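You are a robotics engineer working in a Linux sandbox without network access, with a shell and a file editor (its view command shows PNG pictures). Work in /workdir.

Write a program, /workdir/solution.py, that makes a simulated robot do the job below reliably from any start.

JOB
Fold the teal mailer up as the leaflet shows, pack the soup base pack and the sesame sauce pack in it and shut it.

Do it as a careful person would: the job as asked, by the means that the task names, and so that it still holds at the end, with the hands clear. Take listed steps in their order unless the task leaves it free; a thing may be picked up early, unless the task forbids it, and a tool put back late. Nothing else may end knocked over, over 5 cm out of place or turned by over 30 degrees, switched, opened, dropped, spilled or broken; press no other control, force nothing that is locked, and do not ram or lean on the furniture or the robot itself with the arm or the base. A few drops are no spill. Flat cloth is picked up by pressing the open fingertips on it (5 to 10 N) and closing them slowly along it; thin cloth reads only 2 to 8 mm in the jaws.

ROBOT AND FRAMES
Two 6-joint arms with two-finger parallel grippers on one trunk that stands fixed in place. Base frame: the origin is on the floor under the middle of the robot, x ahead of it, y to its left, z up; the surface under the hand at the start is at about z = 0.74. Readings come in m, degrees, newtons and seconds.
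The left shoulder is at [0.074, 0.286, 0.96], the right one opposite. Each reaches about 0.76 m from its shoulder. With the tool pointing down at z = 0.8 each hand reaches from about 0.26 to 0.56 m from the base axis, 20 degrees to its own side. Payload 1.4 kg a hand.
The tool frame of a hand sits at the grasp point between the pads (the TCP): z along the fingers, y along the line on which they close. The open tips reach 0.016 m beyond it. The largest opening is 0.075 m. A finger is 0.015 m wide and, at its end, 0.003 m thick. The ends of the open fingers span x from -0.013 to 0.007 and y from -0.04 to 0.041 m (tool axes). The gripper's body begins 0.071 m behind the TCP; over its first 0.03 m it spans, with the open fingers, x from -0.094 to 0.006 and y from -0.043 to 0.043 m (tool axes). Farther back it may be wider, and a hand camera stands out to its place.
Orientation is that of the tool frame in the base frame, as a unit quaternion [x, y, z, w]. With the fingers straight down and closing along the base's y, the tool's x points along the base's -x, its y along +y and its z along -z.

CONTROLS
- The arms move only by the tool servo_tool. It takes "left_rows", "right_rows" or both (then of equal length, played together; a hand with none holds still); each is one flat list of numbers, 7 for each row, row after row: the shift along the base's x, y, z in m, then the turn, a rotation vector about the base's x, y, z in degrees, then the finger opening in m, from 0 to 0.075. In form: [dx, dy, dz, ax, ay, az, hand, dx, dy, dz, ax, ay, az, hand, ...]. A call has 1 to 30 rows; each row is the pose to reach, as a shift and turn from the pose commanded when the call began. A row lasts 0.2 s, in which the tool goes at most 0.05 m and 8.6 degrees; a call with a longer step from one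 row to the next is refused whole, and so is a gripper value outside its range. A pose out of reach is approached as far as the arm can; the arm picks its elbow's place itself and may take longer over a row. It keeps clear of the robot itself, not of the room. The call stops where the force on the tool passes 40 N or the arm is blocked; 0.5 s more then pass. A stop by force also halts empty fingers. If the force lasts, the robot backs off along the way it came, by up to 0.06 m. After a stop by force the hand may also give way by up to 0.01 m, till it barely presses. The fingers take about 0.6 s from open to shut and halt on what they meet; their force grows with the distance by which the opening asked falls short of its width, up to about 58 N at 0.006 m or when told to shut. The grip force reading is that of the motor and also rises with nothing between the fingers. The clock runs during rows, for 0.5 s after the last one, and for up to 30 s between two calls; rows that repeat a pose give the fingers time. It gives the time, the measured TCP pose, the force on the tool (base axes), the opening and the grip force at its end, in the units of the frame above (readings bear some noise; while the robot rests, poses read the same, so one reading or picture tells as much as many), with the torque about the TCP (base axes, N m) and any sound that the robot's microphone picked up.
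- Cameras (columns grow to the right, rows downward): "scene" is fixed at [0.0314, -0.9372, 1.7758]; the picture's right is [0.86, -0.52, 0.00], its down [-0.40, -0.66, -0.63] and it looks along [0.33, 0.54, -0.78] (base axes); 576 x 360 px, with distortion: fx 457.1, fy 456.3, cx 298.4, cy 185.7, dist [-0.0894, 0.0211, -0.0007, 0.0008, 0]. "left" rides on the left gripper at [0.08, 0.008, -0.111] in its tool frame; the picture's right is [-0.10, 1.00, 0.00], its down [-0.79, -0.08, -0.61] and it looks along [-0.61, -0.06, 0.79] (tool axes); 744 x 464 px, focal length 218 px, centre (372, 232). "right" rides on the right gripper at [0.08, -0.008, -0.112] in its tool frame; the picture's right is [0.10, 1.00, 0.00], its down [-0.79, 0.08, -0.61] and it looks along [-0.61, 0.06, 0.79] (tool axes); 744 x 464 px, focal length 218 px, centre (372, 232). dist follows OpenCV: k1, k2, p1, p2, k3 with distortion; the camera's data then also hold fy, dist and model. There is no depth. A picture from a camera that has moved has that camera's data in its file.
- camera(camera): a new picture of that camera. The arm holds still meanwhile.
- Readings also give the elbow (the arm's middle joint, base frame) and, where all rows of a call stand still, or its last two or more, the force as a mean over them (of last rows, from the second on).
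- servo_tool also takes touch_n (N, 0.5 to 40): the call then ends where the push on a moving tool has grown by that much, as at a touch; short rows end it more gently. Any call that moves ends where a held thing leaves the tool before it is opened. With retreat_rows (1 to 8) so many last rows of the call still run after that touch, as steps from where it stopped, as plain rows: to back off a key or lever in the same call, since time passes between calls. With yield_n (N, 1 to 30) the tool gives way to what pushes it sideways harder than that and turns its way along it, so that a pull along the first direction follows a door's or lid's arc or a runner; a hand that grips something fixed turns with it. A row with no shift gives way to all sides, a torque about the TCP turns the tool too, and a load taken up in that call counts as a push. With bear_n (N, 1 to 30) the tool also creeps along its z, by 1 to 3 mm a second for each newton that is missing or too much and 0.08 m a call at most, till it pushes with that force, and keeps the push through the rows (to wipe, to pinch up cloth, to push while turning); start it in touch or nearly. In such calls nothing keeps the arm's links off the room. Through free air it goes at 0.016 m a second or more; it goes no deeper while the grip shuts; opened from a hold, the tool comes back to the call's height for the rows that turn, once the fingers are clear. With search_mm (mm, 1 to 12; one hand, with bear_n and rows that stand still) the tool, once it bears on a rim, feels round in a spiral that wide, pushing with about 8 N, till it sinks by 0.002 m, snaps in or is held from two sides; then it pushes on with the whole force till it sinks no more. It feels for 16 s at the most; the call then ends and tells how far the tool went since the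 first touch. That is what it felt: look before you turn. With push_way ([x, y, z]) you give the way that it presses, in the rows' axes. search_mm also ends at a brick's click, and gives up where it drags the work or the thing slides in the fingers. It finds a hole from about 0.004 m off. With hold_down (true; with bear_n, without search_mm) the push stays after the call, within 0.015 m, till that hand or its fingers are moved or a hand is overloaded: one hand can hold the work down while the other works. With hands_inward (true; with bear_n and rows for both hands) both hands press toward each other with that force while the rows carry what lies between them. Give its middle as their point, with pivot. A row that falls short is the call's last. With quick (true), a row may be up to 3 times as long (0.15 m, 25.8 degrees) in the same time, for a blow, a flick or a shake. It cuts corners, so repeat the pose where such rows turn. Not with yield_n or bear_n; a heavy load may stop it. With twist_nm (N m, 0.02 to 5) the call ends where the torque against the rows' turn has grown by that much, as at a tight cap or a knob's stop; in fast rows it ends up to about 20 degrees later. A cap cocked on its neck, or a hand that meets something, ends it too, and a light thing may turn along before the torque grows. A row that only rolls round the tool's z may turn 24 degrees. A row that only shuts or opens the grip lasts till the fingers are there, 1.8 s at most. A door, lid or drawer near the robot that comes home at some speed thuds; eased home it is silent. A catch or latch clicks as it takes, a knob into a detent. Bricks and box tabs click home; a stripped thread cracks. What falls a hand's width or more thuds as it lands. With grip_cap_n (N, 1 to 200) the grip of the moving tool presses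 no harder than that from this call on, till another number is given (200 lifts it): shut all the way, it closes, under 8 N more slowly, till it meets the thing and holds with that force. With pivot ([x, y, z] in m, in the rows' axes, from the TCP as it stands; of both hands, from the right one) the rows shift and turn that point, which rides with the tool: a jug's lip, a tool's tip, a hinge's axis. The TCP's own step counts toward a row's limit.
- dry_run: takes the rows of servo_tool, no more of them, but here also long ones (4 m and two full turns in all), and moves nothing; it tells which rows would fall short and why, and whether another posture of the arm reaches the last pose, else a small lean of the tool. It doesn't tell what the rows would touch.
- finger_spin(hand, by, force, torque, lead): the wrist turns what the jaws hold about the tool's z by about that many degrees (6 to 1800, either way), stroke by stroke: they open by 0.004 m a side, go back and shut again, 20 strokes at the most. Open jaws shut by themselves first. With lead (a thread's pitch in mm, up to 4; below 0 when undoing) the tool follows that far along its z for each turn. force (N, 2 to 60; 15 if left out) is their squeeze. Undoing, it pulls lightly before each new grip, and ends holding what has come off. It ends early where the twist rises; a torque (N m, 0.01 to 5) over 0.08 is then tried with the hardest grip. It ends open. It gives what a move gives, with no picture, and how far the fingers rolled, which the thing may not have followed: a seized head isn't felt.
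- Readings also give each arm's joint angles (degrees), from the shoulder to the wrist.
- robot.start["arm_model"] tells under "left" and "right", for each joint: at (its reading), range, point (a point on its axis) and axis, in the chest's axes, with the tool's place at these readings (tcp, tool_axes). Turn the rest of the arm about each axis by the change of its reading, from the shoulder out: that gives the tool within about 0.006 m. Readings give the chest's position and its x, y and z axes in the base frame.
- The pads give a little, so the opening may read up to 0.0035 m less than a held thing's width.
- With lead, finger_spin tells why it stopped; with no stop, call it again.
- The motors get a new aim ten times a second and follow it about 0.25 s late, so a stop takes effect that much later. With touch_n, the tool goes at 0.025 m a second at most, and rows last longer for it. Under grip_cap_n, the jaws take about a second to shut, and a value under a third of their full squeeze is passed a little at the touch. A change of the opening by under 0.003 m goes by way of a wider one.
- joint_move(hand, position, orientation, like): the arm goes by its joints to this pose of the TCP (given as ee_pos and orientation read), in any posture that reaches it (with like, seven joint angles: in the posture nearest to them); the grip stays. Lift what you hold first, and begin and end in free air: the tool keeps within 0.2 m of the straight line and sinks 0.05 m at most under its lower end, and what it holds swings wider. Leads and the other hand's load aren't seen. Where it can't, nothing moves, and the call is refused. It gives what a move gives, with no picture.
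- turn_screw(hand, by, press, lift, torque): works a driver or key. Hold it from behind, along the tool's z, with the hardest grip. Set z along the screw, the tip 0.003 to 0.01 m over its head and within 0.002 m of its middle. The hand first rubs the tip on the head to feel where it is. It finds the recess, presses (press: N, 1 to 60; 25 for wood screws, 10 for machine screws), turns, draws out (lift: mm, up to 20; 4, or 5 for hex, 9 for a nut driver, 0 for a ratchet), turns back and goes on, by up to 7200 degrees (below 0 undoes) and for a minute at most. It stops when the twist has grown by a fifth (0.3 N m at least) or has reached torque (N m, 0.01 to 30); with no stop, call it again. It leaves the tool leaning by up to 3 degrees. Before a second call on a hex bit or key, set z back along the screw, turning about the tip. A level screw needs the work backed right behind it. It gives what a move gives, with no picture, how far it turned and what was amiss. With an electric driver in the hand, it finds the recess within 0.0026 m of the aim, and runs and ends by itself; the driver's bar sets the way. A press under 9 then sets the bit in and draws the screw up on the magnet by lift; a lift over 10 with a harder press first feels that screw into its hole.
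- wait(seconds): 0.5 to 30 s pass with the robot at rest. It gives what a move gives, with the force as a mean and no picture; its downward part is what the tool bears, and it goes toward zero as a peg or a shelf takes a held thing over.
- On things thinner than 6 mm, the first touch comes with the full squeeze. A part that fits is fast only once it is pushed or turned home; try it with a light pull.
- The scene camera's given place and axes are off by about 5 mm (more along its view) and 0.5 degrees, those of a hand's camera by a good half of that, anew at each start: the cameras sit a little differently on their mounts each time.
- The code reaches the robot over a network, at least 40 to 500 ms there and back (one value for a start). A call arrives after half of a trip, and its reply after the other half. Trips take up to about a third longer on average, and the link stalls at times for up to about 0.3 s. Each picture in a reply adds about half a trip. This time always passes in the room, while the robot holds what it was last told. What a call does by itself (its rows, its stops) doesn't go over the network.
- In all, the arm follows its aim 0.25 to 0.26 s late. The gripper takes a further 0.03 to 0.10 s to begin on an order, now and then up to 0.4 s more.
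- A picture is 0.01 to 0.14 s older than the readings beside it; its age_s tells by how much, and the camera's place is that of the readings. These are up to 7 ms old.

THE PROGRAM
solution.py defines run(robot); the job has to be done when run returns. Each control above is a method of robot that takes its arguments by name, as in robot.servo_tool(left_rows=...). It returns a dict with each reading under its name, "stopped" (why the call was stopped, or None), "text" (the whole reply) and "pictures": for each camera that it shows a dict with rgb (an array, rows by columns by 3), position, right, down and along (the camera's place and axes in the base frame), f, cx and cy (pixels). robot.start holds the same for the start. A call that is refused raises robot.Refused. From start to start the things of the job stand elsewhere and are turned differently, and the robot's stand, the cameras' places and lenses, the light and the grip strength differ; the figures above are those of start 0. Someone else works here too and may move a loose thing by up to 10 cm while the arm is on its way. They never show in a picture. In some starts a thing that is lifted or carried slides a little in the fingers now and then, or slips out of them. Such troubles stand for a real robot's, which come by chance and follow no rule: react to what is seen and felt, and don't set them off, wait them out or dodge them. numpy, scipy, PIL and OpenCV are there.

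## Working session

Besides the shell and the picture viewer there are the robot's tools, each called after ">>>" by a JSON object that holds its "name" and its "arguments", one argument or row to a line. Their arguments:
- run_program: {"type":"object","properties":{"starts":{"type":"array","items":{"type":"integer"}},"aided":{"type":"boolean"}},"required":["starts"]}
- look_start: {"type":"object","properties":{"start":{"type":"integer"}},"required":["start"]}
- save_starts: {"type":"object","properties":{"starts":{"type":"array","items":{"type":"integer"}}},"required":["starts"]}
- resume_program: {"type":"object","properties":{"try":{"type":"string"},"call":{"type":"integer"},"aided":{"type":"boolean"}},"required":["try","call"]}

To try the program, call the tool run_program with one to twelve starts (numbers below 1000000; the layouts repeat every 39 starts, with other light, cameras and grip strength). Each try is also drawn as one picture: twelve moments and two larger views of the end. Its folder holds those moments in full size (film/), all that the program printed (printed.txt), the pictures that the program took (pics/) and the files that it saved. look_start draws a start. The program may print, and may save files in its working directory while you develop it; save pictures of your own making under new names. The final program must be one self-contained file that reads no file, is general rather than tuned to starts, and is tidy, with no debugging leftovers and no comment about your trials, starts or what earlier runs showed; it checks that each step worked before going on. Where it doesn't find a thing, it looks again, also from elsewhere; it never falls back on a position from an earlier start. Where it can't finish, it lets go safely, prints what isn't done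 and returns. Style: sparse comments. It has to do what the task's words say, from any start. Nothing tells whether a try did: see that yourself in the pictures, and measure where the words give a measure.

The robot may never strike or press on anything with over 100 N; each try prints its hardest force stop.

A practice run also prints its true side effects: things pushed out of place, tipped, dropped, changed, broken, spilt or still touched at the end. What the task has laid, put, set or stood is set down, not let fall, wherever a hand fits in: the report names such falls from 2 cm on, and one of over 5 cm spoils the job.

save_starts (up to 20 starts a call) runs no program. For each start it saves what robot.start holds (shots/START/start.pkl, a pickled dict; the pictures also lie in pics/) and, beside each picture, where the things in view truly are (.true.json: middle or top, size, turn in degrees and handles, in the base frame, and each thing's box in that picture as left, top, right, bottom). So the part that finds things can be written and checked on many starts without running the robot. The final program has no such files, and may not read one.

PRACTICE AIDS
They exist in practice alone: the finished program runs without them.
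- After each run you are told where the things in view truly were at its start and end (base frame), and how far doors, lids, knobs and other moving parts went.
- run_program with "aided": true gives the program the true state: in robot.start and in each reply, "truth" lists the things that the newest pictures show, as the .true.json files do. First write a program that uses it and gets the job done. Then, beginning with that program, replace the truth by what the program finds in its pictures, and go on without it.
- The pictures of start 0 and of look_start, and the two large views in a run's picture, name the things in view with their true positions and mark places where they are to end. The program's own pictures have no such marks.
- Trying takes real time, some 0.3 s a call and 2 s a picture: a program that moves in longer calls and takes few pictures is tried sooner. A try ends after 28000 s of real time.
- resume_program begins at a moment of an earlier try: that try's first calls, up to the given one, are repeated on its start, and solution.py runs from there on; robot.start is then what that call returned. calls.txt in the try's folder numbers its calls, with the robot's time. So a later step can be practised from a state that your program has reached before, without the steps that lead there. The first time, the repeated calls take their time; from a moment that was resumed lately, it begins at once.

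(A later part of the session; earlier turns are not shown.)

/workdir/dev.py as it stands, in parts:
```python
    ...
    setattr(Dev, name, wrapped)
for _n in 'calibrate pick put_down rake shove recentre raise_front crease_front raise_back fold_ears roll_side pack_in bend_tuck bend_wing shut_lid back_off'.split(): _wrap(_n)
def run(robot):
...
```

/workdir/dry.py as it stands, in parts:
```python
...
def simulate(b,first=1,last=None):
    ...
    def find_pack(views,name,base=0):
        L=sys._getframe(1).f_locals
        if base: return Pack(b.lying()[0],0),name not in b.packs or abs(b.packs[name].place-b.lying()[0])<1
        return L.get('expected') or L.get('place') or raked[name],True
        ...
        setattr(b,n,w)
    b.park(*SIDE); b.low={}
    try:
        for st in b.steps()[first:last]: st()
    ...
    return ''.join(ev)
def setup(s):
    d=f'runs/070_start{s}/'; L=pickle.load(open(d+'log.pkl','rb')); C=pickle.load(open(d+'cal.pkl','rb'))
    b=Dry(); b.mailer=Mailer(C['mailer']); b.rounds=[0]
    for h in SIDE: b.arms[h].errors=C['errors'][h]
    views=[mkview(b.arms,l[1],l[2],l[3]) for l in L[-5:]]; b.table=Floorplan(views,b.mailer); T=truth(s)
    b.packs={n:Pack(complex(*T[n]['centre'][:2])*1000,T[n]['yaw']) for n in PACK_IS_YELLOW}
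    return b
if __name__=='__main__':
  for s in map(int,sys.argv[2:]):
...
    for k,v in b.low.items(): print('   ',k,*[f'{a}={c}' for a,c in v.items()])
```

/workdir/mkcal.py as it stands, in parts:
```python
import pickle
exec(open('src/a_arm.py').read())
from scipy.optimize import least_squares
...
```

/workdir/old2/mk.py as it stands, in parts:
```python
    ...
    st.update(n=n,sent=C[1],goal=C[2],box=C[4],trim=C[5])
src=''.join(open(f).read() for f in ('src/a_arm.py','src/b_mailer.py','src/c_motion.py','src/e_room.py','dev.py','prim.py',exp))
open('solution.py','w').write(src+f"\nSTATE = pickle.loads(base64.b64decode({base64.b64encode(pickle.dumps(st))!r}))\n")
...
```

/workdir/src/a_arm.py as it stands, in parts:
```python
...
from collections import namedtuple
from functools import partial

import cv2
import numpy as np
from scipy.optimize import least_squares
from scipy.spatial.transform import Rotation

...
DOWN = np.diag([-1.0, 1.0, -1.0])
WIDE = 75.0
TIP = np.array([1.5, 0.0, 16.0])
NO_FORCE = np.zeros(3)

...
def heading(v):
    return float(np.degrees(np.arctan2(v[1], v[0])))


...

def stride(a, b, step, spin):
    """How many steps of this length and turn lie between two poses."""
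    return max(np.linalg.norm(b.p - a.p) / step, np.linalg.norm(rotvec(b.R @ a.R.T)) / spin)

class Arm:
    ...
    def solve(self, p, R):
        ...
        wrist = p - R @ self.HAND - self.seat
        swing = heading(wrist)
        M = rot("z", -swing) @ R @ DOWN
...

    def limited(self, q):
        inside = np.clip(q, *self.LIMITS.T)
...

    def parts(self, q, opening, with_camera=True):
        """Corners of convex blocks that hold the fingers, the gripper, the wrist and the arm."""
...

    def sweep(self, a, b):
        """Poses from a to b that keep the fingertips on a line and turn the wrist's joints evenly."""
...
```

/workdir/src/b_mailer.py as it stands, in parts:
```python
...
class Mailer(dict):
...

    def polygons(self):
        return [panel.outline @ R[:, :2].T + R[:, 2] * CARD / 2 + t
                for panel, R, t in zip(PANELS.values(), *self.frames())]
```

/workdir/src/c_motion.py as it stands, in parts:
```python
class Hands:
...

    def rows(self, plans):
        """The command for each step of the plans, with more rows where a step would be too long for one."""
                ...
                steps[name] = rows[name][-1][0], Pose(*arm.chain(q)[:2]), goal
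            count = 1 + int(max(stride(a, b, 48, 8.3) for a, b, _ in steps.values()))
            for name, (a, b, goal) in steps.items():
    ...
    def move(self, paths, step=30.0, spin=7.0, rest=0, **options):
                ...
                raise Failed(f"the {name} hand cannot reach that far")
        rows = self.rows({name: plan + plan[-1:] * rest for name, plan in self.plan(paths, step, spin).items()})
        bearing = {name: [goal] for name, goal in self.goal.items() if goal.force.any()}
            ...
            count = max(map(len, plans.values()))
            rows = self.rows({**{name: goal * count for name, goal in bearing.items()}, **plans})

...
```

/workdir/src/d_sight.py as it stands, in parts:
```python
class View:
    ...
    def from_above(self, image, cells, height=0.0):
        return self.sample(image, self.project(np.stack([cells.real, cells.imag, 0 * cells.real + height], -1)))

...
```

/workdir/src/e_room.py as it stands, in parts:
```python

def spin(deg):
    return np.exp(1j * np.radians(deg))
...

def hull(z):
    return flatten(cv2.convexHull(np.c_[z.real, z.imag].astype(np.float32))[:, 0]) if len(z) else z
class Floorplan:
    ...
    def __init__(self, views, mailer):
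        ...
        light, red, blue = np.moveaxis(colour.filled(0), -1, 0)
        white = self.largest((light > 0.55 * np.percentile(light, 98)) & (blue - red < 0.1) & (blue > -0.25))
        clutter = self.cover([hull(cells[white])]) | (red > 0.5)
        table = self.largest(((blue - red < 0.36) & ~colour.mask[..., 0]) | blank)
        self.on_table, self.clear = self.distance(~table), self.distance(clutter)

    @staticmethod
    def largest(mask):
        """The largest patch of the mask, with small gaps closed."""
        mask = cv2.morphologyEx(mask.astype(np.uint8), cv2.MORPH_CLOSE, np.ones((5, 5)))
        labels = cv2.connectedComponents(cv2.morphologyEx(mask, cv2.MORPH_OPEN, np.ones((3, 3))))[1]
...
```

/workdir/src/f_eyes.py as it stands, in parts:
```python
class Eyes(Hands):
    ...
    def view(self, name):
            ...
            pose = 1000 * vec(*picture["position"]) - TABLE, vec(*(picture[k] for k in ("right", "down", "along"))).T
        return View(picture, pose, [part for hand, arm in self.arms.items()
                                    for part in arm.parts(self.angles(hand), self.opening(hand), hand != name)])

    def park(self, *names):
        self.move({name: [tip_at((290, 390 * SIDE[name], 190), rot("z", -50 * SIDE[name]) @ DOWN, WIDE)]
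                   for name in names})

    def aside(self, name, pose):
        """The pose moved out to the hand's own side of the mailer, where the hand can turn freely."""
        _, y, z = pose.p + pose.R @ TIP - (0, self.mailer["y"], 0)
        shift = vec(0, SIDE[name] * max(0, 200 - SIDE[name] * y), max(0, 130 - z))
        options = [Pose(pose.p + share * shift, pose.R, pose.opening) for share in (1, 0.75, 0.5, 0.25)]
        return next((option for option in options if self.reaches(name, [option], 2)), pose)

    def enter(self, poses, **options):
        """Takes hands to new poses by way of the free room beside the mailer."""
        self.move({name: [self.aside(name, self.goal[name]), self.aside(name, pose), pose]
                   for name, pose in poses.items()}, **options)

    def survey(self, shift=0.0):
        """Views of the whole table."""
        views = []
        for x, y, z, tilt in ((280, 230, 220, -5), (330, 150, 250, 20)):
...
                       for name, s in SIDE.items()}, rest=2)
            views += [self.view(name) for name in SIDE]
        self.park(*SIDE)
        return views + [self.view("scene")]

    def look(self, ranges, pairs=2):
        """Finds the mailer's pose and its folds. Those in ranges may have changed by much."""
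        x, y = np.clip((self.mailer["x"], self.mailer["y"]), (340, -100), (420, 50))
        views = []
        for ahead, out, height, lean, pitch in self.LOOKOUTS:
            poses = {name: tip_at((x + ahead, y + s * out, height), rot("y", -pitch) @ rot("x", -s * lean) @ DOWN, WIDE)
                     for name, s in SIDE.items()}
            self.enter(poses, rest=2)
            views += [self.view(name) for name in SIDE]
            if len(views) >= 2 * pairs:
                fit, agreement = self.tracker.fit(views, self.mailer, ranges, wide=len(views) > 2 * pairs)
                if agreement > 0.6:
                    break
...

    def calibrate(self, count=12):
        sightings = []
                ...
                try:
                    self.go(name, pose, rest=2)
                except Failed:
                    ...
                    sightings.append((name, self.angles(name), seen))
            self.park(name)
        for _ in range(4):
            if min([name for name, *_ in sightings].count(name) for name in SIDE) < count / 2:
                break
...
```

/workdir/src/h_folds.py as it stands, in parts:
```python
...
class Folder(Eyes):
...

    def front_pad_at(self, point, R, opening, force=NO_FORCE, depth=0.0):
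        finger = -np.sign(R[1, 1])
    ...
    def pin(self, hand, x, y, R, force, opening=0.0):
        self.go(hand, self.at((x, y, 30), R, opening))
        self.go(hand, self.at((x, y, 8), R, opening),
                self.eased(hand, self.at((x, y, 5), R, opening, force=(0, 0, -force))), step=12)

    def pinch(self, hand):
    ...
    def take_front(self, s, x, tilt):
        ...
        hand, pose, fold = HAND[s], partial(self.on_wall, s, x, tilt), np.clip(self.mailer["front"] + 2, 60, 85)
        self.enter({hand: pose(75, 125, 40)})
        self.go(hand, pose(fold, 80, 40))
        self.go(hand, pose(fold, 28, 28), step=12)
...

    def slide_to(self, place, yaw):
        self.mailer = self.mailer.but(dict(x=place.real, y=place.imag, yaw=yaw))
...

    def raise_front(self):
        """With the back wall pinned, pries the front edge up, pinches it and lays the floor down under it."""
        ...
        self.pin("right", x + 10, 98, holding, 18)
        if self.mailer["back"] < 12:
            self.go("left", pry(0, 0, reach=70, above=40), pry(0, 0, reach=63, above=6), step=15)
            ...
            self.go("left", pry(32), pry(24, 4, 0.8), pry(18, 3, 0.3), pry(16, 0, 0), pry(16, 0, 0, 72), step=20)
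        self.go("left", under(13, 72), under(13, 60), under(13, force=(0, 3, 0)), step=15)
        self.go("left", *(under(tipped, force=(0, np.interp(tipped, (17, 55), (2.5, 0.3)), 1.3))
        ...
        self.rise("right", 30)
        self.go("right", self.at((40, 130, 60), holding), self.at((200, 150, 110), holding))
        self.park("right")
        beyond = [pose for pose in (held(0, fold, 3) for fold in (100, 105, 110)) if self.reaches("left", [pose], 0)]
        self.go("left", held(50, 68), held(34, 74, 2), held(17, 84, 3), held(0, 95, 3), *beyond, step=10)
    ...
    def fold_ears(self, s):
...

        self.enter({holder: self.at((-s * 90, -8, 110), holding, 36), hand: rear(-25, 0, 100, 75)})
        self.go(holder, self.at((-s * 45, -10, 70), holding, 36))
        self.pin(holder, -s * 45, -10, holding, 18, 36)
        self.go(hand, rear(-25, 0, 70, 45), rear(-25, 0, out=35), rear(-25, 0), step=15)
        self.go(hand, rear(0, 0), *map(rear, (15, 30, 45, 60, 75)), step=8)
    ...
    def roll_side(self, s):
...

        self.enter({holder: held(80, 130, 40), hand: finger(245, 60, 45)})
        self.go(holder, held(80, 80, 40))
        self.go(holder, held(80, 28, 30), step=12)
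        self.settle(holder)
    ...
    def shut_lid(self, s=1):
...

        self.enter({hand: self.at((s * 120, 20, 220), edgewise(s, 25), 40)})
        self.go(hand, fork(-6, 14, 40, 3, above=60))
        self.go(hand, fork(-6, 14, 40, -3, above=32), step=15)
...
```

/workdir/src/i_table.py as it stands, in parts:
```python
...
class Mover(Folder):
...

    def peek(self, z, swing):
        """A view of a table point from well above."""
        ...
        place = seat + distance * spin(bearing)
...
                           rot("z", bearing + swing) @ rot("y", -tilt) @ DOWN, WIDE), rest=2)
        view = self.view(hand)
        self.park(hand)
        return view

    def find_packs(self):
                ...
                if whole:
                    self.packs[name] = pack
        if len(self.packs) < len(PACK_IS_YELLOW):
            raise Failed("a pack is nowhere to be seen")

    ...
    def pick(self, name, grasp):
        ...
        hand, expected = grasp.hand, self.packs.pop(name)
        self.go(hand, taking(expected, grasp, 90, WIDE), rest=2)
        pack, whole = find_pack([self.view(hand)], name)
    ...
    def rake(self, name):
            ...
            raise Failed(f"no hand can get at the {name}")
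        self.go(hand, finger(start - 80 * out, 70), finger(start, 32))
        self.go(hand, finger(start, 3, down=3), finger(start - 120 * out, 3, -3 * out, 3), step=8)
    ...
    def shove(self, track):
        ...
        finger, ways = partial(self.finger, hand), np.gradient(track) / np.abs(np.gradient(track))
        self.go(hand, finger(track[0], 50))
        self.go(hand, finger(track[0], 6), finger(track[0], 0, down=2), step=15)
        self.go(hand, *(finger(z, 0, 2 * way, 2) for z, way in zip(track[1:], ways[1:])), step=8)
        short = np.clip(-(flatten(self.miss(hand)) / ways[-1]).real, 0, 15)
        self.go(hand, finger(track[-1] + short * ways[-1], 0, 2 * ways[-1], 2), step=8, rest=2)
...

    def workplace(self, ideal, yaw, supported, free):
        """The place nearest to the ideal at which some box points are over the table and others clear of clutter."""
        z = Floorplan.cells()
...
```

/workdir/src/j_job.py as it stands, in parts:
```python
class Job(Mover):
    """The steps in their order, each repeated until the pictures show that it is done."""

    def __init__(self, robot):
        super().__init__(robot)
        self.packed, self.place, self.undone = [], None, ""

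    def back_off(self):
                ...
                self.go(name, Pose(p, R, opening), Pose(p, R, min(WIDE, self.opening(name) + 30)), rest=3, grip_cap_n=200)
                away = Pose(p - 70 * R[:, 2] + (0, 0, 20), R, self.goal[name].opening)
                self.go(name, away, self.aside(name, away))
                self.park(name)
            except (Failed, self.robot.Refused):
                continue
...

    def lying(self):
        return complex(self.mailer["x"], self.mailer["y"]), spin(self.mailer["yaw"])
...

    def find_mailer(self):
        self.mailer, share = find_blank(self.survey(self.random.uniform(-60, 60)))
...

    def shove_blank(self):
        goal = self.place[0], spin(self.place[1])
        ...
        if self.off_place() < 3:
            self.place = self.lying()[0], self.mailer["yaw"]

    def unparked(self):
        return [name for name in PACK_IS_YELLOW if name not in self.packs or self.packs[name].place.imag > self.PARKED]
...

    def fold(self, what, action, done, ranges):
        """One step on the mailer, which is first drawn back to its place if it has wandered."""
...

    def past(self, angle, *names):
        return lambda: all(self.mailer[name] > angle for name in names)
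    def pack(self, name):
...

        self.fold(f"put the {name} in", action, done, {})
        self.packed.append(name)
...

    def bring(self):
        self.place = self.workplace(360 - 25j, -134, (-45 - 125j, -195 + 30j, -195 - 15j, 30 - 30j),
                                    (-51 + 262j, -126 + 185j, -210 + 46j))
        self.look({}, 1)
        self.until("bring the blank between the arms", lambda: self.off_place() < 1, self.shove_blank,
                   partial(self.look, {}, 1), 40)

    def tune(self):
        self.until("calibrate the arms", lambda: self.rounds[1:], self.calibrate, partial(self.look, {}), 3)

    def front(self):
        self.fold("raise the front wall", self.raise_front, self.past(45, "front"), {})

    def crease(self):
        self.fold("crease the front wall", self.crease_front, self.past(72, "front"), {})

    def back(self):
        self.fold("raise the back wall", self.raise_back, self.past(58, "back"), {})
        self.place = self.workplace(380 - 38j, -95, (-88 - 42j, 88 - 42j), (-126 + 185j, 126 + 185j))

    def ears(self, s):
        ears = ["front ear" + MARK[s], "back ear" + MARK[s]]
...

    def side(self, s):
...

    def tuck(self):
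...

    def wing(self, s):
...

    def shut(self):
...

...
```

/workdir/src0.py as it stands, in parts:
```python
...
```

```bash
cd /workdir && python3 - <<'E'
from src0 import *
for c in calls(72,19):
    if c['n'] in (135,136,153,154,161,162,171,172,191,192,85,86,87):
        h=c['hands'][0]; G,P=Pose(*c['goal'][h]),Pose(*c['pose'][h]); print(c['n'],(P.p+P.R@TIP).round(),qs(c['reply'],h).round(),np.round(c['reply'][h+'_wrist_force']))
D=load(72,19); L=D['log']; V=[view_of(l) for l in L if 63<=l[4]<=70]; m=Mailer(D['looks'][0]['fit']); F=Floorplan(V,m)
im=np.dstack([(F.clear>0)*120,(F.clear>0)*120,(F.on_table>0)*160]).astype(np.uint8); im[Floorplan.cover(map(flatten,m.polygons()))]+=90
tops=[v.from_above(v.rgb*v.free[...,None],F.cells()).astype(np.uint8) for v in V]
save('a',grid([cv2.resize(i[::-1,::-1],None,fx=1.5,fy=1.5) for i in tops+[im]],3))
E
```

```text
85 [727.  17.  47.] [ 32.  85.  28.  11.  94. -87.] [-10.  -5.   4.]
86 [617. -32.   4.] [ 33.  61.  78.   1.  93. -85.] [5. 3. 1.]
87 [614. -35.  73.] [ 33.  52.  76.  11.  93. -85.] [-1. -1. -2.]
135 [ 609. -471.    2.] [-10.  56.  81.  11.  93. -85.] [2. 0. 3.]
136 [ 545. -413.    3.] [ -5.  49.  89.  24.  92. -84.] [ 2. -1.  2.]
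153 [ 620. -379.    2.] [ -0.  56.  82.  14.  92. -85.] [0. 1. 4.]
154 [ 599. -327.    2.] [  5.  53.  85.  17.  92. -85.] [ 0. -2.  4.]
161 [ 630. -315.   50.] [  6.  50.  80.  19.  93. -85.] [-8. -1.  2.]
162 [ 632. -315.    7.] [  6.  55.  82.  11.  93. -85.] [1. 0. 0.]
171 [ 615. -314.   47.] [  6.  49.  81.  22.  92. -85.] [-3. -0.  0.]
172 [ 621. -314.    6.] [  6.  55.  82.  14.  92. -85.] [ 1.  1. -0.]
191 [ 608. -315.    2.] [  6.  54.  82.  18.  92. -84.] [2. 2. 4.]
192 [ 593. -222.    2.] [ 16.  53.  84.  18.  92. -84.] [-2. -3.  4.]
```

View /workdir/v/a.png

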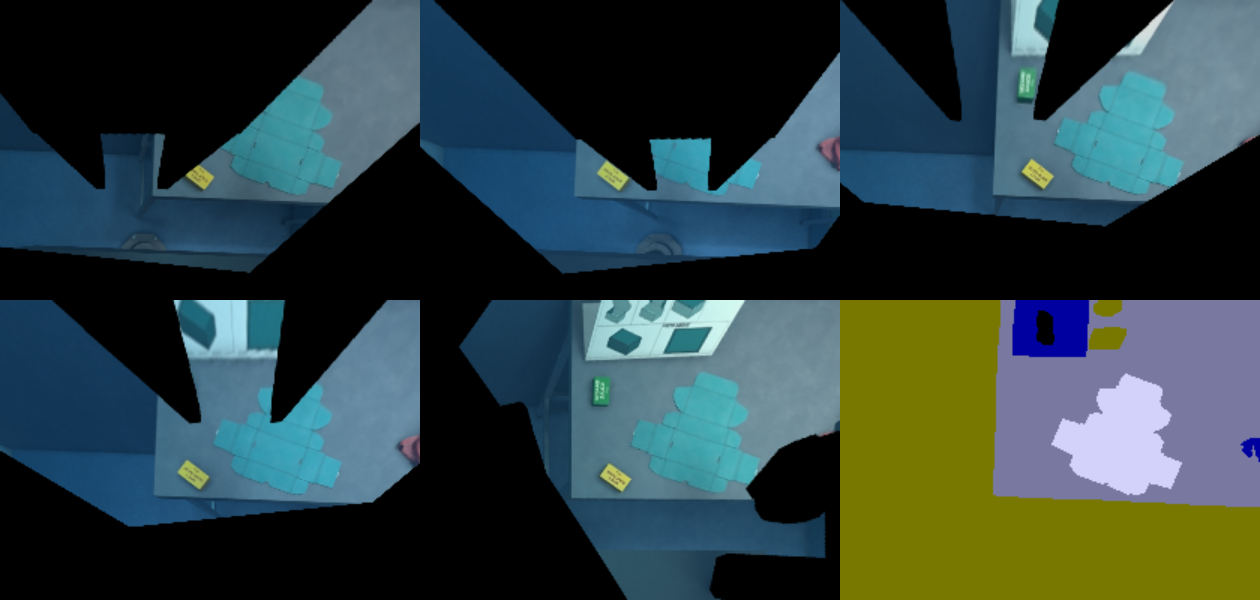

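```bash
cd /workdir && python3 - <<'E'
from ed import *
f='src/a_arm.py'
sub(f,'from functools import partial\n','from functools import partial\nfrom itertools import product\n',
'from scipy.spatial.transform','from scipy.spatial import ConvexHull\nfrom scipy.spatial.transform',
'''    return float(np.degrees(np.arctan2(v[1], v[0])))
''','''    return np.degrees(np.arctan2(v[1], v[0]))


def spin(deg):
    return np.exp(1j * np.radians(deg))


def flatten(points):
    """Points of the table are complex numbers x + iy."""
    return points[..., 0] + 1j * points[..., 1]


def raised(z, height):
    return np.stack(np.broadcast_arrays(np.real(z), np.imag(z), height), -1)
''')
cut(f,'        swing = heading(wrist)','    def limited','''        out, M = flatten(wrist), R @ DOWN
        x_axis, y_axis, z_axis = (flatten(M[..., k]) * np.abs(out) / out for k in range(3))
        pitch, roll = heading((M[..., 2, 2], z_axis.real)), heading((y_axis.imag, x_axis.imag))
        lean = -np.degrees(np.arcsin(np.clip(z_axis.imag, -1, 1)))
        r, z = np.abs(out) - 20 + self.DROP * sin(pitch), wrist[..., 2] + self.DROP * cos(pitch)
        c = (r * r + z * z - self.UPPER ** 2 - self.FORE ** 2) / (2 * self.UPPER * self.FORE)
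        fold = np.degrees(np.arccos(np.clip(c, -1, 0.99))) - 100 * np.maximum(c - 0.99, 0)
        shoulder = heading((z, r)) - heading((self.UPPER + self.FORE * cos(fold), self.FORE * sin(fold)))
        elbow = fold + self.BEND
        return np.stack([-self.side * np.angle(out, deg=True), shoulder, elbow, 180 + pitch - shoulder - elbow,
                         90 + self.side * lean, self.side * roll], -1)

    def slack(self, q):
        return np.minimum(q - self.LIMITS[:, 0], self.LIMITS[:, 1] - q).min(-1)

''')
cut(f,'    def parts(','    def sweep','''    def parts(self, pose):
        """Corners of convex blocks that hold the camera, the gripper, the wrist, the fingers and the arm's links."""
        _, _, joints, _, frames = self.chain(self.solve(pose.p, pose.R))
        half = pose.opening / 2
        blade = vec(*((x, half + y, z) for z, back, thick in ((16, -4, 3), (-52, -78, 25))
                      for x in (7, back) for y in (0, thick)))
        hand = [block((88, 8 * self.side, -122), (22, 22, 22)), block((-44, 0, -70), (51, max(46, half + 26), 22)),
                block((-44, 0, -145), (40, 40, 55)), blade, blade * (1, -1, 1)]
        cube = block((0, 0, 0), (45, 45, 45))
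        links = [np.r_[a + cube @ frame.T, b + cube @ frame.T] for a, b, frame in zip(joints[1:4], joints[2:], frames[1:])]
        return [pose.p + part @ pose.R.T for part in hand] + links

    def clearance(self, pose, points):
        """How far the hand and arm keep from the table and from these points."""
        parts = self.parts(pose)
        planes = (ConvexHull(part).equations for part in parts)
        return min(np.concatenate(parts)[:, 2].min(), *((e[:, :3] @ points.T + e[:, 3:]).max(0).min() for e in planes))

''')
sub('src/b_mailer.py','''    def polygons(self):
        return [panel.outline @ R[:, :2].T + R[:, 2] * CARD / 2 + t
                for panel, R, t in zip(PANELS.values(), *self.frames())]
''','''    def polygons(self):
        return [panel.outline @ R[:, :2].T + R[:, 2] * CARD / 2 + t
                for panel, R, t in zip(PANELS.values(), *self.frames())]

    def place(self):
        return complex(self["x"], self["y"]), self["yaw"]

    def placed(self, z, yaw):
        return self.but(dict(x=z.real, y=z.imag, yaw=yaw))


def dots(polygons):
    """Points strewn over convex polygons."""
    points = []
    for polygon, scale in product(polygons, (1, 0.7, 0.35)):
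        ring = scale * polygon + (1 - scale) * (polygon.min(0) + polygon.max(0)) / 2
        points += [np.linspace(a, b, 2 + int(np.linalg.norm(b - a) / 14))[1:] for a, b in zip(ring, np.roll(ring, 1, 0))]
    return np.concatenate(points)
''')
f='src/c_motion.py'
sub(f,'def rows(self, plans):','def rows(self, plans, step):','stride(a, b, 48, 8.3)','stride(a, b, min(48, 1.4 * step), 8.4)',
'self.plan(paths, step, spin).items()})','self.plan(paths, step, spin).items()}, step)','**plans})','**plans}, step)')
s=open(f).read().replace('spin','swing'); open(f,'w').write(s)
sub('src/a_arm.py','def stride(a, b, step, spin):','def stride(a, b, step, swing):','@ a.R.T)) / spin)','@ a.R.T)) / swing)')
s=open('src/h_folds.py').read().replace('spin=','swing='); open('src/h_folds.py','w').write(s)
sub('src/d_sight.py','np.stack([cells.real, cells.imag, 0 * cells.real + height], -1)','raised(cells, height)')
f='src/e_room.py'
cut(f,'def spin(','def hull','')
sub(f,'''        white = self.largest((light > 0.55 * np.percentile(light, 98)) & (blue - red < 0.1) & (blue > -0.25))
        clutter = self.cover([hull(cells[white])]) | (red > 0.5)
''','''        white = (light > 0.55 * np.percentile(light, 98)) & (blue - red < 0.1) & (blue > -0.25)
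        white = cv2.morphologyEx(white.astype(np.uint8), cv2.MORPH_OPEN, np.ones((3, 3)))
        clutter = self.cover([hull(cells[self.largest(white, 11)])]) | (red > 0.5)
''','self.distance(~table), self','self.distance(~table) - self.distance(table), self',
'def largest(mask):','def largest(mask, gap=5):','cv2.MORPH_CLOSE, np.ones((5, 5)))','cv2.MORPH_CLOSE, np.ones((gap, gap)))')
f='src/f_eyes.py'
cut(f,'        return View(picture, pose','    def survey','''        return View(picture, pose, [part for hand, arm in self.arms.items()
                                    for part in arm.parts(self.pose(hand))[hand == name:]])

    def obstacles(self):
        shelf = raised(SHELF + 1j * np.arange(-330, 331, 20), vec(65, 100, 130)[:, None])
        return np.concatenate([dots(self.mailer.polygons()), *shelf])

    def route(self, name, end):
        """The shortest of some ways to a pose on which the hand keeps clear of everything."""
        arm, start, obstacles = self.arms[name], Pose(*self.goal[name][:3]), self.obstacles()
        ends = [(pose, arm.clearance(pose, obstacles) - 3) for pose in (start, end)]

        def margin(pose):
            need = min(22, *(room + stride(pose, near, 5, 2) for near, room in ends))
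            return min(arm.clearance(pose, obstacles) - need, 3 * arm.slack(arm.solve(pose.p, pose.R)) + 9)

        def detours(pose):
            shifts = vec((0, 0, 70), (0, 80, 30), (-70, 30, 30), (0, 40, 130), (0, 170, 50), (-90, 120, 50))
            return [[]] + [[pose._replace(p=pose.p + shift * (1, SIDE[name], 1))] for shift in shifts]

        ways = sorted((first + second + [end] for first, second in product(detours(start), detours(end))),
                      key=lambda way: sum(stride(a, b, 45, 8) for a, b in zip([start] + way, way)))
        return next((way for least, way in product((0, -10, -25), ways)
                     if all(margin(pose) > least for pose in self.plan({name: way}, 35, 14)[name])), [end])

    def enter(self, poses, **options):
        """Takes hands to new poses through free air."""
        self.move({name: self.route(name, pose) for name, pose in poses.items()}, 42, 7.8, **options)

    @staticmethod
    def parked(name):
        return tip_at((290, 390 * SIDE[name], 190), rot("z", -50 * SIDE[name]) @ DOWN, WIDE)

    def park(self, *names):
        self.enter({name: self.parked(name) for name in names})

    def approach(self, name, pose, **options):
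        """Takes one hand to a pose, and the other out of its way."""
        self.enter({name: pose, OTHER[name]: self.parked(OTHER[name])}, **options)

''')
sub(f,'''            self.move({name: [tip_at((x, y * s - 60 + shift, z), rot("y", -tilt) @ DOWN, WIDE)]
                       for name, s in SIDE.items()}, rest=2)
''','''            self.enter({name: tip_at((x, y * s - 60 + shift, z), rot("y", -tilt) @ DOWN, WIDE)
                        for name, s in SIDE.items()}, rest=1)
''','''        self.park(*SIDE)
        if agreement''','        if agreement','self.enter(poses, rest=2)','self.enter(poses, rest=1)',
'self.go(name, pose, rest=2)','self.approach(name, pose, rest=2)','''seen))
            self.park(name)
''','''seen))
        self.park(*SIDE)
''','count=12','count=10')
sub(f,'''seen))
        self.park(*SIDE)
''','''seen))
            self.park(name)
''')
sub('src/a_arm.py','WIDE = 75.0\n','WIDE = 75.0\nSHELF = 165.0  # front edge of the plate that carries the arms\n')
f='src/h_folds.py'
sub(f,'''        self.go(hand, self.at((x, y, 30), R, opening))
        self.go(hand, self.at((x, y, 8), R, opening),
                self.eased(hand, self.at((x, y, 5), R, opening, force=(0, 0, -force))), step=12)
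''','''        self.go(hand, self.at((x, y, 22), R, opening))
        self.go(hand, self.eased(hand, self.at((x, y, 5), R, opening, force=(0, 0, -force))), step=9)
''',
'self.enter({hand: pose(75, 125, 40)})\n        self.go(hand, pose(fold, 80, 40))','self.approach(hand, pose(fold, 85, 40))',
'self.enter({hand: self.at((s * 120, 20, 220), edgewise(s, 25), 40)})\n        self.go(hand, fork(-6, 14, 40, 3, above=60))','self.approach(hand, fork(-6, 14, 40, 3, above=60))',
'''        self.go("right", self.at((40, 130, 60), holding), self.at((200, 150, 110), holding))
        self.park("right")
''','''        self.go("right", self.at((40, 130, 60), holding), self.at((200, 150, 110), holding))
''',
'''        self.enter({holder: self.at((-s * 90, -8, 110), holding, 36), hand: rear(-25, 0, 100, 75)})
        self.go(holder, self.at((-s * 45, -10, 70), holding, 36))
''','''        self.enter({holder: self.at((-s * 45, -10, 80), holding, 36), hand: rear(-25, 0, 70, 55)})
''','rear(-25, 0, 70, 45), rear(-25, 0, out=35)','rear(-25, 0, out=35)',
'''        self.enter({holder: held(80, 130, 40), hand: finger(245, 60, 45)})
        self.go(holder, held(80, 80, 40))
''','''        self.enter({holder: held(80, 85, 40), hand: finger(245, 60, 45)})
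''')
cut(f,'    def slide_to','    def raise_front','''    def drag(self, place):
        """Slides the mailer to a place by its front wall."""
        def slack(s):
            arm, pose = self.arms[HAND[s]], self.on_wall(s, -15, 8, 75, 85)
            return arm.slack(arm.aim(pose))

        s = max(MARK, key=slack)
        pose = self.take_front(s, -15, 8)
        self.mailer = self.mailer.placed(*place)
        self.go(HAND[s], pose(83), step=15, swing=4)
        self.leave_front(s, pose, 83)

''')
cut(f,'        if self.mailer["back"] < 12:','        self.go("left", under(13, 72)','''        for _ in range(3 * (self.mailer["back"] < 12)):
            self.go("left", pry(0, 0, reach=70, above=40), pry(0, 0, reach=63, above=6), step=15)
            self.settle("left")
            self.go("left", pry(0, 0, reach=62, down=1.5), pry(0, 2, down=2), pry(0, down=2.5), step=5, rest=1)
            self.go("left", *map(pry, (3, 5, 7, 9, 12, 16, 20, 26, 32, 38, 44)))
            if np.linalg.norm(self.miss("left")) < 17:
                self.go("left", pry(32), pry(24, 4, 0.8), pry(18, 3, 0.3), pry(16, 0, 0), pry(16, 0, 0, 72), step=20)
                break
            self.go("left", pry(30, 0, 0, 85))
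''')
open(f,'a').write('''

class Rehearsal(Folder):
    """Goes through a fold without moving, to tell where on the table it can be done."""

    def __init__(self, job, fold, ideal):
        vars(self).update(vars(job), goal=dict(job.goal), locked=set(job.locked), mailer=job.mailer.placed(*ideal))
        self.ideal, self.poses = ideal, {name: [self.parked(name)] for name in SIDE}
        self.card = np.concatenate(self.mailer.polygons())
        self.poses = {}
        fold(self)

    def move(self, paths, **_):
        for name, path in paths.items():
            self.poses.setdefault(name, []).extend(path)
            self.goal[name] = path[-1]

    def enter(self, poses, **_):
        self.move({name: [pose] for name, pose in poses.items()})

    def approach(self, name, pose, **_):
        self.go(name, pose)

    def miss(self, name):
        return np.zeros(3)

    def succeed(self, *_):
        return True

    settle = wait = pinch = seat_tab = succeed

    def margins(self, z, yaw):
        """For each place, the least slack of a joint or, at 3 mm a degree, of the room on the table."""
        turned, margins = spin(yaw - self.ideal[1])[:, None], []

        def moved(points):
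            return raised(z[:, None] + turned * (flatten(points) - self.ideal[0]), points[:, 2])

        def clear(points):
            return Floorplan.read(self.table.clear, flatten(moved(points)) - 0.45 * points[:, 2])

        room = [clear(self.card) - 10, Floorplan.read(self.table.on_table, z[:, None]) - 40]
        for name, poses in self.poses.items():
            arm, (p, R, _, force, _) = self.arms[name], map(np.array, zip(*poses))
            q = arm.solve(moved(p), raised(turned[..., None] * (R[:, 0] + 1j * R[:, 1]), R[:, 2]).swapaxes(-1, -2))
            margins.append(arm.slack(q + [arm.aim(pose) for pose in poses] - arm.solve(p, R)))
            tips, hand = p + R @ TIP, np.concatenate([part for pose in poses[::2] for part in arm.parts(pose)[:5]])
            low = hand[hand[:, 2] < 135]
            bearing = np.r_[tips[force[:, 2] < -8], hand[hand[:, 2] < 4]]
            room += [moved(low[ConvexHull(low[:, :2]).vertices])[..., 0] - SHELF - 8,
                     clear(hand[ConvexHull(hand).vertices]) - 10,
                     Floorplan.read(self.table.on_table, flatten(moved(bearing))) - 8]
        return np.concatenate(margins + [part / 3 for part in room], 1).min(1)

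    def better_place(self, place):
        """A place to which the mailer should be moved first, or None."""
        x, y, yaw = np.mgrid[-70:71:10, -80:61:10, -18:19:3].reshape(3, -1)
        z, yaw = np.r_[place[0], self.ideal[0] + x + 1j * y], np.r_[place[1], self.ideal[1] + yaw]
        margins = self.margins(z, yaw)
        best = np.argmax(np.minimum(margins, 12) - np.hypot(np.abs(z - self.ideal[0]) / 25, wrap(yaw - self.ideal[1]) / 8))
        return (z[best], yaw[best]) if margins[0] < min(4, margins[best] - 3) else None
''')
sub(f,'''        self.ideal, self.poses = ideal, {name: [self.parked(name)] for name in SIDE}
        self.card = np.concatenate(self.mailer.polygons())
        self.poses = {}
''','''        self.ideal, self.card, self.poses = ideal, np.concatenate(self.mailer.polygons()), {}
''')
f='src/i_table.py'
cut(f,'\n    def workplace',None,'')
sub(f,'''        self.go(hand, over(complex(max(place.real, 260), place.imag), 200,
                           rot("z", bearing + swing) @ rot("y", -tilt) @ DOWN, WIDE), rest=2)
        view = self.view(hand)
        self.park(hand)
        return view
''','''        R = rot("z", bearing + swing) @ rot("y", -tilt) @ DOWN
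        self.approach(hand, over(complex(max(place.real, 260), place.imag), 200, R, WIDE), rest=1)
        return self.view(hand)
''',
'self.go(hand, taking(expected, grasp, 90, WIDE), rest=2)','self.approach(hand, taking(expected, grasp, 90, WIDE), rest=1)',
'self.go(hand, finger(start - 80 * out, 70), finger(start, 32))','self.approach(hand, finger(start - 80 * out, 70))\n        self.go(hand, finger(start, 32))',
'''            self.packs[name] = pack
        self.park(hand)
''','''            self.packs[name] = pack
''',
'''        self.go(hand, finger(track[0], 50))
        self.go(hand, finger(track[0], 6), finger(track[0], 0, down=2), step=15)
        self.go(hand, *(finger(z, 0, 2 * way, 2) for z, way in zip(track[1:], ways[1:])), step=8)
''','''        self.approach(hand, finger(track[0], 35))
        self.go(hand, finger(track[0], 0, down=2), step=8)
        self.go(hand, *(finger(z, 0, 2 * way, 2) for z, way in zip(track[1:], ways[1:])), step=11)
''',
'''    def peek(self''','''    def obstacles(self):
        points = [super().obstacles(), *(dots([raised(corners(pack), PACK_SIZE[2])]) for pack in self.packs.values())]
        if self.table:
            rim = Floorplan.cells()[self.table.clear == Floorplan.CELL][::4]
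            points.append(raised(rim, 60))
        return np.concatenate(points)

    def peek(self''')
f='src/j_job.py'
cut(f,'                away = Pose','            except (Failed','''                self.go(name, Pose(p - 70 * R[:, 2], R, self.goal[name].opening))
''')
cut(f,'    def lying','    def find_mailer','')
cut(f,'    def shove_blank','    def unparked','''    def shove_blank(self, place):
        """The first push of a plan that takes the flat blank to a place. Returns whether there is one."""
        start, goal = ((z, spin(yaw)) for z, yaw in (self.mailer.place(), place))
        for z, e, (shifts, turns, track) in Shoves(self.table, map(corners, self.packs.values())).search(start, goal):
            self.shove(z + e * track)
            self.mailer = self.mailer.placed(z + e * shifts[-1], np.angle(e * turns[-1], deg=True))
            return True
        return False

''')
cut(f,'    def fold(','    def past','''    def better_place(self, fold, ideal):
        return Rehearsal(self, fold, ideal).better_place(self.mailer.place())

    def fold(self, what, fold, ideal, done, ranges):
        """One fold of the mailer, which is first moved if the hands cannot do it where it is."""
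        def action():
            place = self.better_place(fold, ideal)
            if place and self.mailer["front"] > 45:
                self.drag(place)
                self.look_all(ranges)
            elif place and self.shove_blank(place):
                return
            fold(self)

        self.until(what, done, action, partial(self.look_all, ranges))

    def look_all(self, ranges):
        walls = (80, 95) if self.locked else (0, 100)
        self.look(dict(back=walls, front=walls, **ranges))

''')
sub(f,'self.lying()[0]','self.mailer.place()[0]','self.fold(f"put the {name} in", action, done, {})','self.until(f"put the {name} in", done, action, partial(self.look_all, {}))',
'self.packed, self.place, self.undone = [], None, ""','self.packed, self.undone = [], ""',
'''show that it is done."""
''','''show that it is done."""

    # Good places for the mailer: at first turned so that the arms face its front and back, later its sides.
    SLANTED, SQUARE = (360 - 25j, -134), (380 - 38j, -95)
''')
cut(f,'    def bring','    def tune','''    def bring(self):
        arrived = []

        def action():
            place = self.better_place(Folder.raise_front, self.SLANTED)
            if not place or not self.shove_blank(place):
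                arrived.append(place)

        self.look({}, 1)
        self.until("bring the blank between the arms", lambda: arrived, action, partial(self.look, {}, 1), 30)

''')
cut(f,'    def front','    def steps','''    def front(self):
        self.fold("raise the front wall", Folder.raise_front, self.SLANTED, self.past(45, "front"), {})

    def crease(self):
        self.fold("crease the front wall", Folder.crease_front, self.SLANTED, self.past(72, "front"), {})

    def back(self):
        self.fold("raise the back wall", Folder.raise_back, self.SLANTED, self.past(58, "back"), {})

    def ears(self, s):
        ears = dict.fromkeys(("front ear" + MARK[s], "back ear" + MARK[s]), (0, 110))
        self.fold("fold the ears in", partial(Folder.fold_ears, s=s), self.SQUARE, self.past(65, *ears), ears)

    def side(self, s):
        self.fold("roll the side walls over", partial(Folder.roll_side, s=s), self.SQUARE, lambda: s in self.locked,
                  {name + MARK[s]: (0, 100) for name in ("outer", "top", "inner")})

    def tuck(self):
        self.fold("bend the tuck flap", Folder.bend_tuck, self.SQUARE, self.past(60, "tuck"), dict(tuck=(0, 110)))

    def wing(self, s):
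        wing = {"wing" + MARK[s]: (0, 120)}
        self.fold("bend the wings", partial(Folder.bend_wing, s=s), self.SQUARE, self.past(78, *wing), wing)

    def shut(self):
        self.fold("shut the lid", Folder.shut_lid, self.SQUARE, self.past(84, "lid"), dict(lid=(0, 92)))

''')
sub('dev.py','shove recentre','shove drag')
sub('src0.py',"for P in A[k].parts(qs(last,k),1000*last[k+'_opening'])]","for P in A[k].parts(Pose(*A[k].tool(qs(last,k)),1000*last[k+'_opening']))[k==h:]]","for P in A[k].parts(qs(last,k),1000*last[k+'_opening'],k!=h)]","for P in A[k].parts(Pose(*A[k].tool(qs(last,k)),1000*last[k+'_opening']))[k==h:]]")
s=open('dry.py').read().replace('b.lying()','b.mailer.place()'); open('dry.py','w').write(s)
cut('dry.py','def setup','    b.packs=','''def setup(s):
    b=Dry(); b.rounds=[0]; T=truth(s%39); new=[d for d in sorted(glob.glob('runs/*')) if int(d[5:8])>=72 and int(d.split('start')[1])%39==s and os.path.exists(d+'/log.txt') and '8 calib' in open(d+'/log.txt').read()[:9]]
    if new:
        D=pickle.load(open(new[-1]+'/log.pkl','rb')); k=D['looks'][0]['pics'][-1]+1; L=D['log'][k:k+5]; views=list(map(view_of,L)); b.mailer=Mailer(D['looks'][0]['fit'])
        for h in SIDE: b.arms[h].errors=L[0][5][h]
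    else:
        d=f'runs/070_start{s}/'; L=pickle.load(open(d+'log.pkl','rb')); C=pickle.load(open(d+'cal.pkl','rb')); b.mailer=Mailer(C['mailer'])
        for h in SIDE: b.arms[h].errors=C['errors'][h]
        views=[mkview(b.arms,l[1],l[2],l[3]) for l in L[-5:]]
    b.table=Floorplan(views,b.mailer)
''')
sub('dry.py',"    b.park(*SIDE); b.low={}\n","""    def bp(fold,ideal):
        R=Rehearsal(b,fold,ideal); p=R.better_place(b.mailer.place()); m=lambda p:R.margins(np.array([p[0]]),np.array([p[1]]))[0]
        if 'bring' not in b.undone or not p or not ev[-1]=='.': ev.append(f' [{m(b.mailer.place()):.0f}'+(f'>{m(p):.0f}@{p[0]:.0f},{p[1]:.0f}]' if p else ']'))
        return p
    b.better_place=bp; b.park(*SIDE); b.low={}
""")
E
python3 dry.py 30 19 17
```

```text
Traceback (most recent call last):
  File "/workdir/dry.py", line 73, in <module>
    b=setup(s); t=time.time(); print(s,simulate(b,1,int(sys.argv[1])),b.place,b.ncalls,b.rows_,round(time.time()-t))
                                       ~~~~~~~~^^^^^^^^^^^^^^^^^^^^^^
  File "/workdir/dry.py", line 56, in simulate
    for st in b.steps()[first:last]: st()
                                     ~~^^
  File "/workdir/src/j_job.py", line 100, in clear
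    self.until("set the packs aside", lambda: not self.unparked(), self.park_pack, tries=16)
    ~~~~~~~~~~^^^^^^^^^^^^^^^^^^^^^^^^^^^^^^^^^^^^^^^^^^^^^^^^^^^^^^^^^^^^^^^^^^^^^^^^^^^^^^
  File "/workdir/src/j_job.py", line 29, in until
    part()
    ~~~~^^
  File "/workdir/src/j_job.py", line 57, in park_pack
    self.ferry(name)
    ~~~~~~~~~~^^^^^^
  File "/workdir/src/i_table.py", line 166, in ferry
    for grasp in self.grasps(hand, self.packs[name], from_packs):
                 ~~~~~~~~~~~^^^^^^^^^^^^^^^^^^^^^^^^^^^^^^^^^^^^
  File "/workdir/src/i_table.py", line 86, in <genexpr>
    return (grasp for grasp in options if self.fits(hand, taking(pack, grasp, 5, WIDE), from_packs))
                                          ~~~~~~~~~^^^^^^^^^^^^^^^^^^^^^^^^^^^^^^^^^^^^^^^^^^^^^^^^
  File "/workdir/src/i_table.py", line 75, in fits
    parts = arm.parts(arm.joints(pose), pose.opening)
TypeError: Arm.parts() takes 2 positional arguments but 3 were given
```

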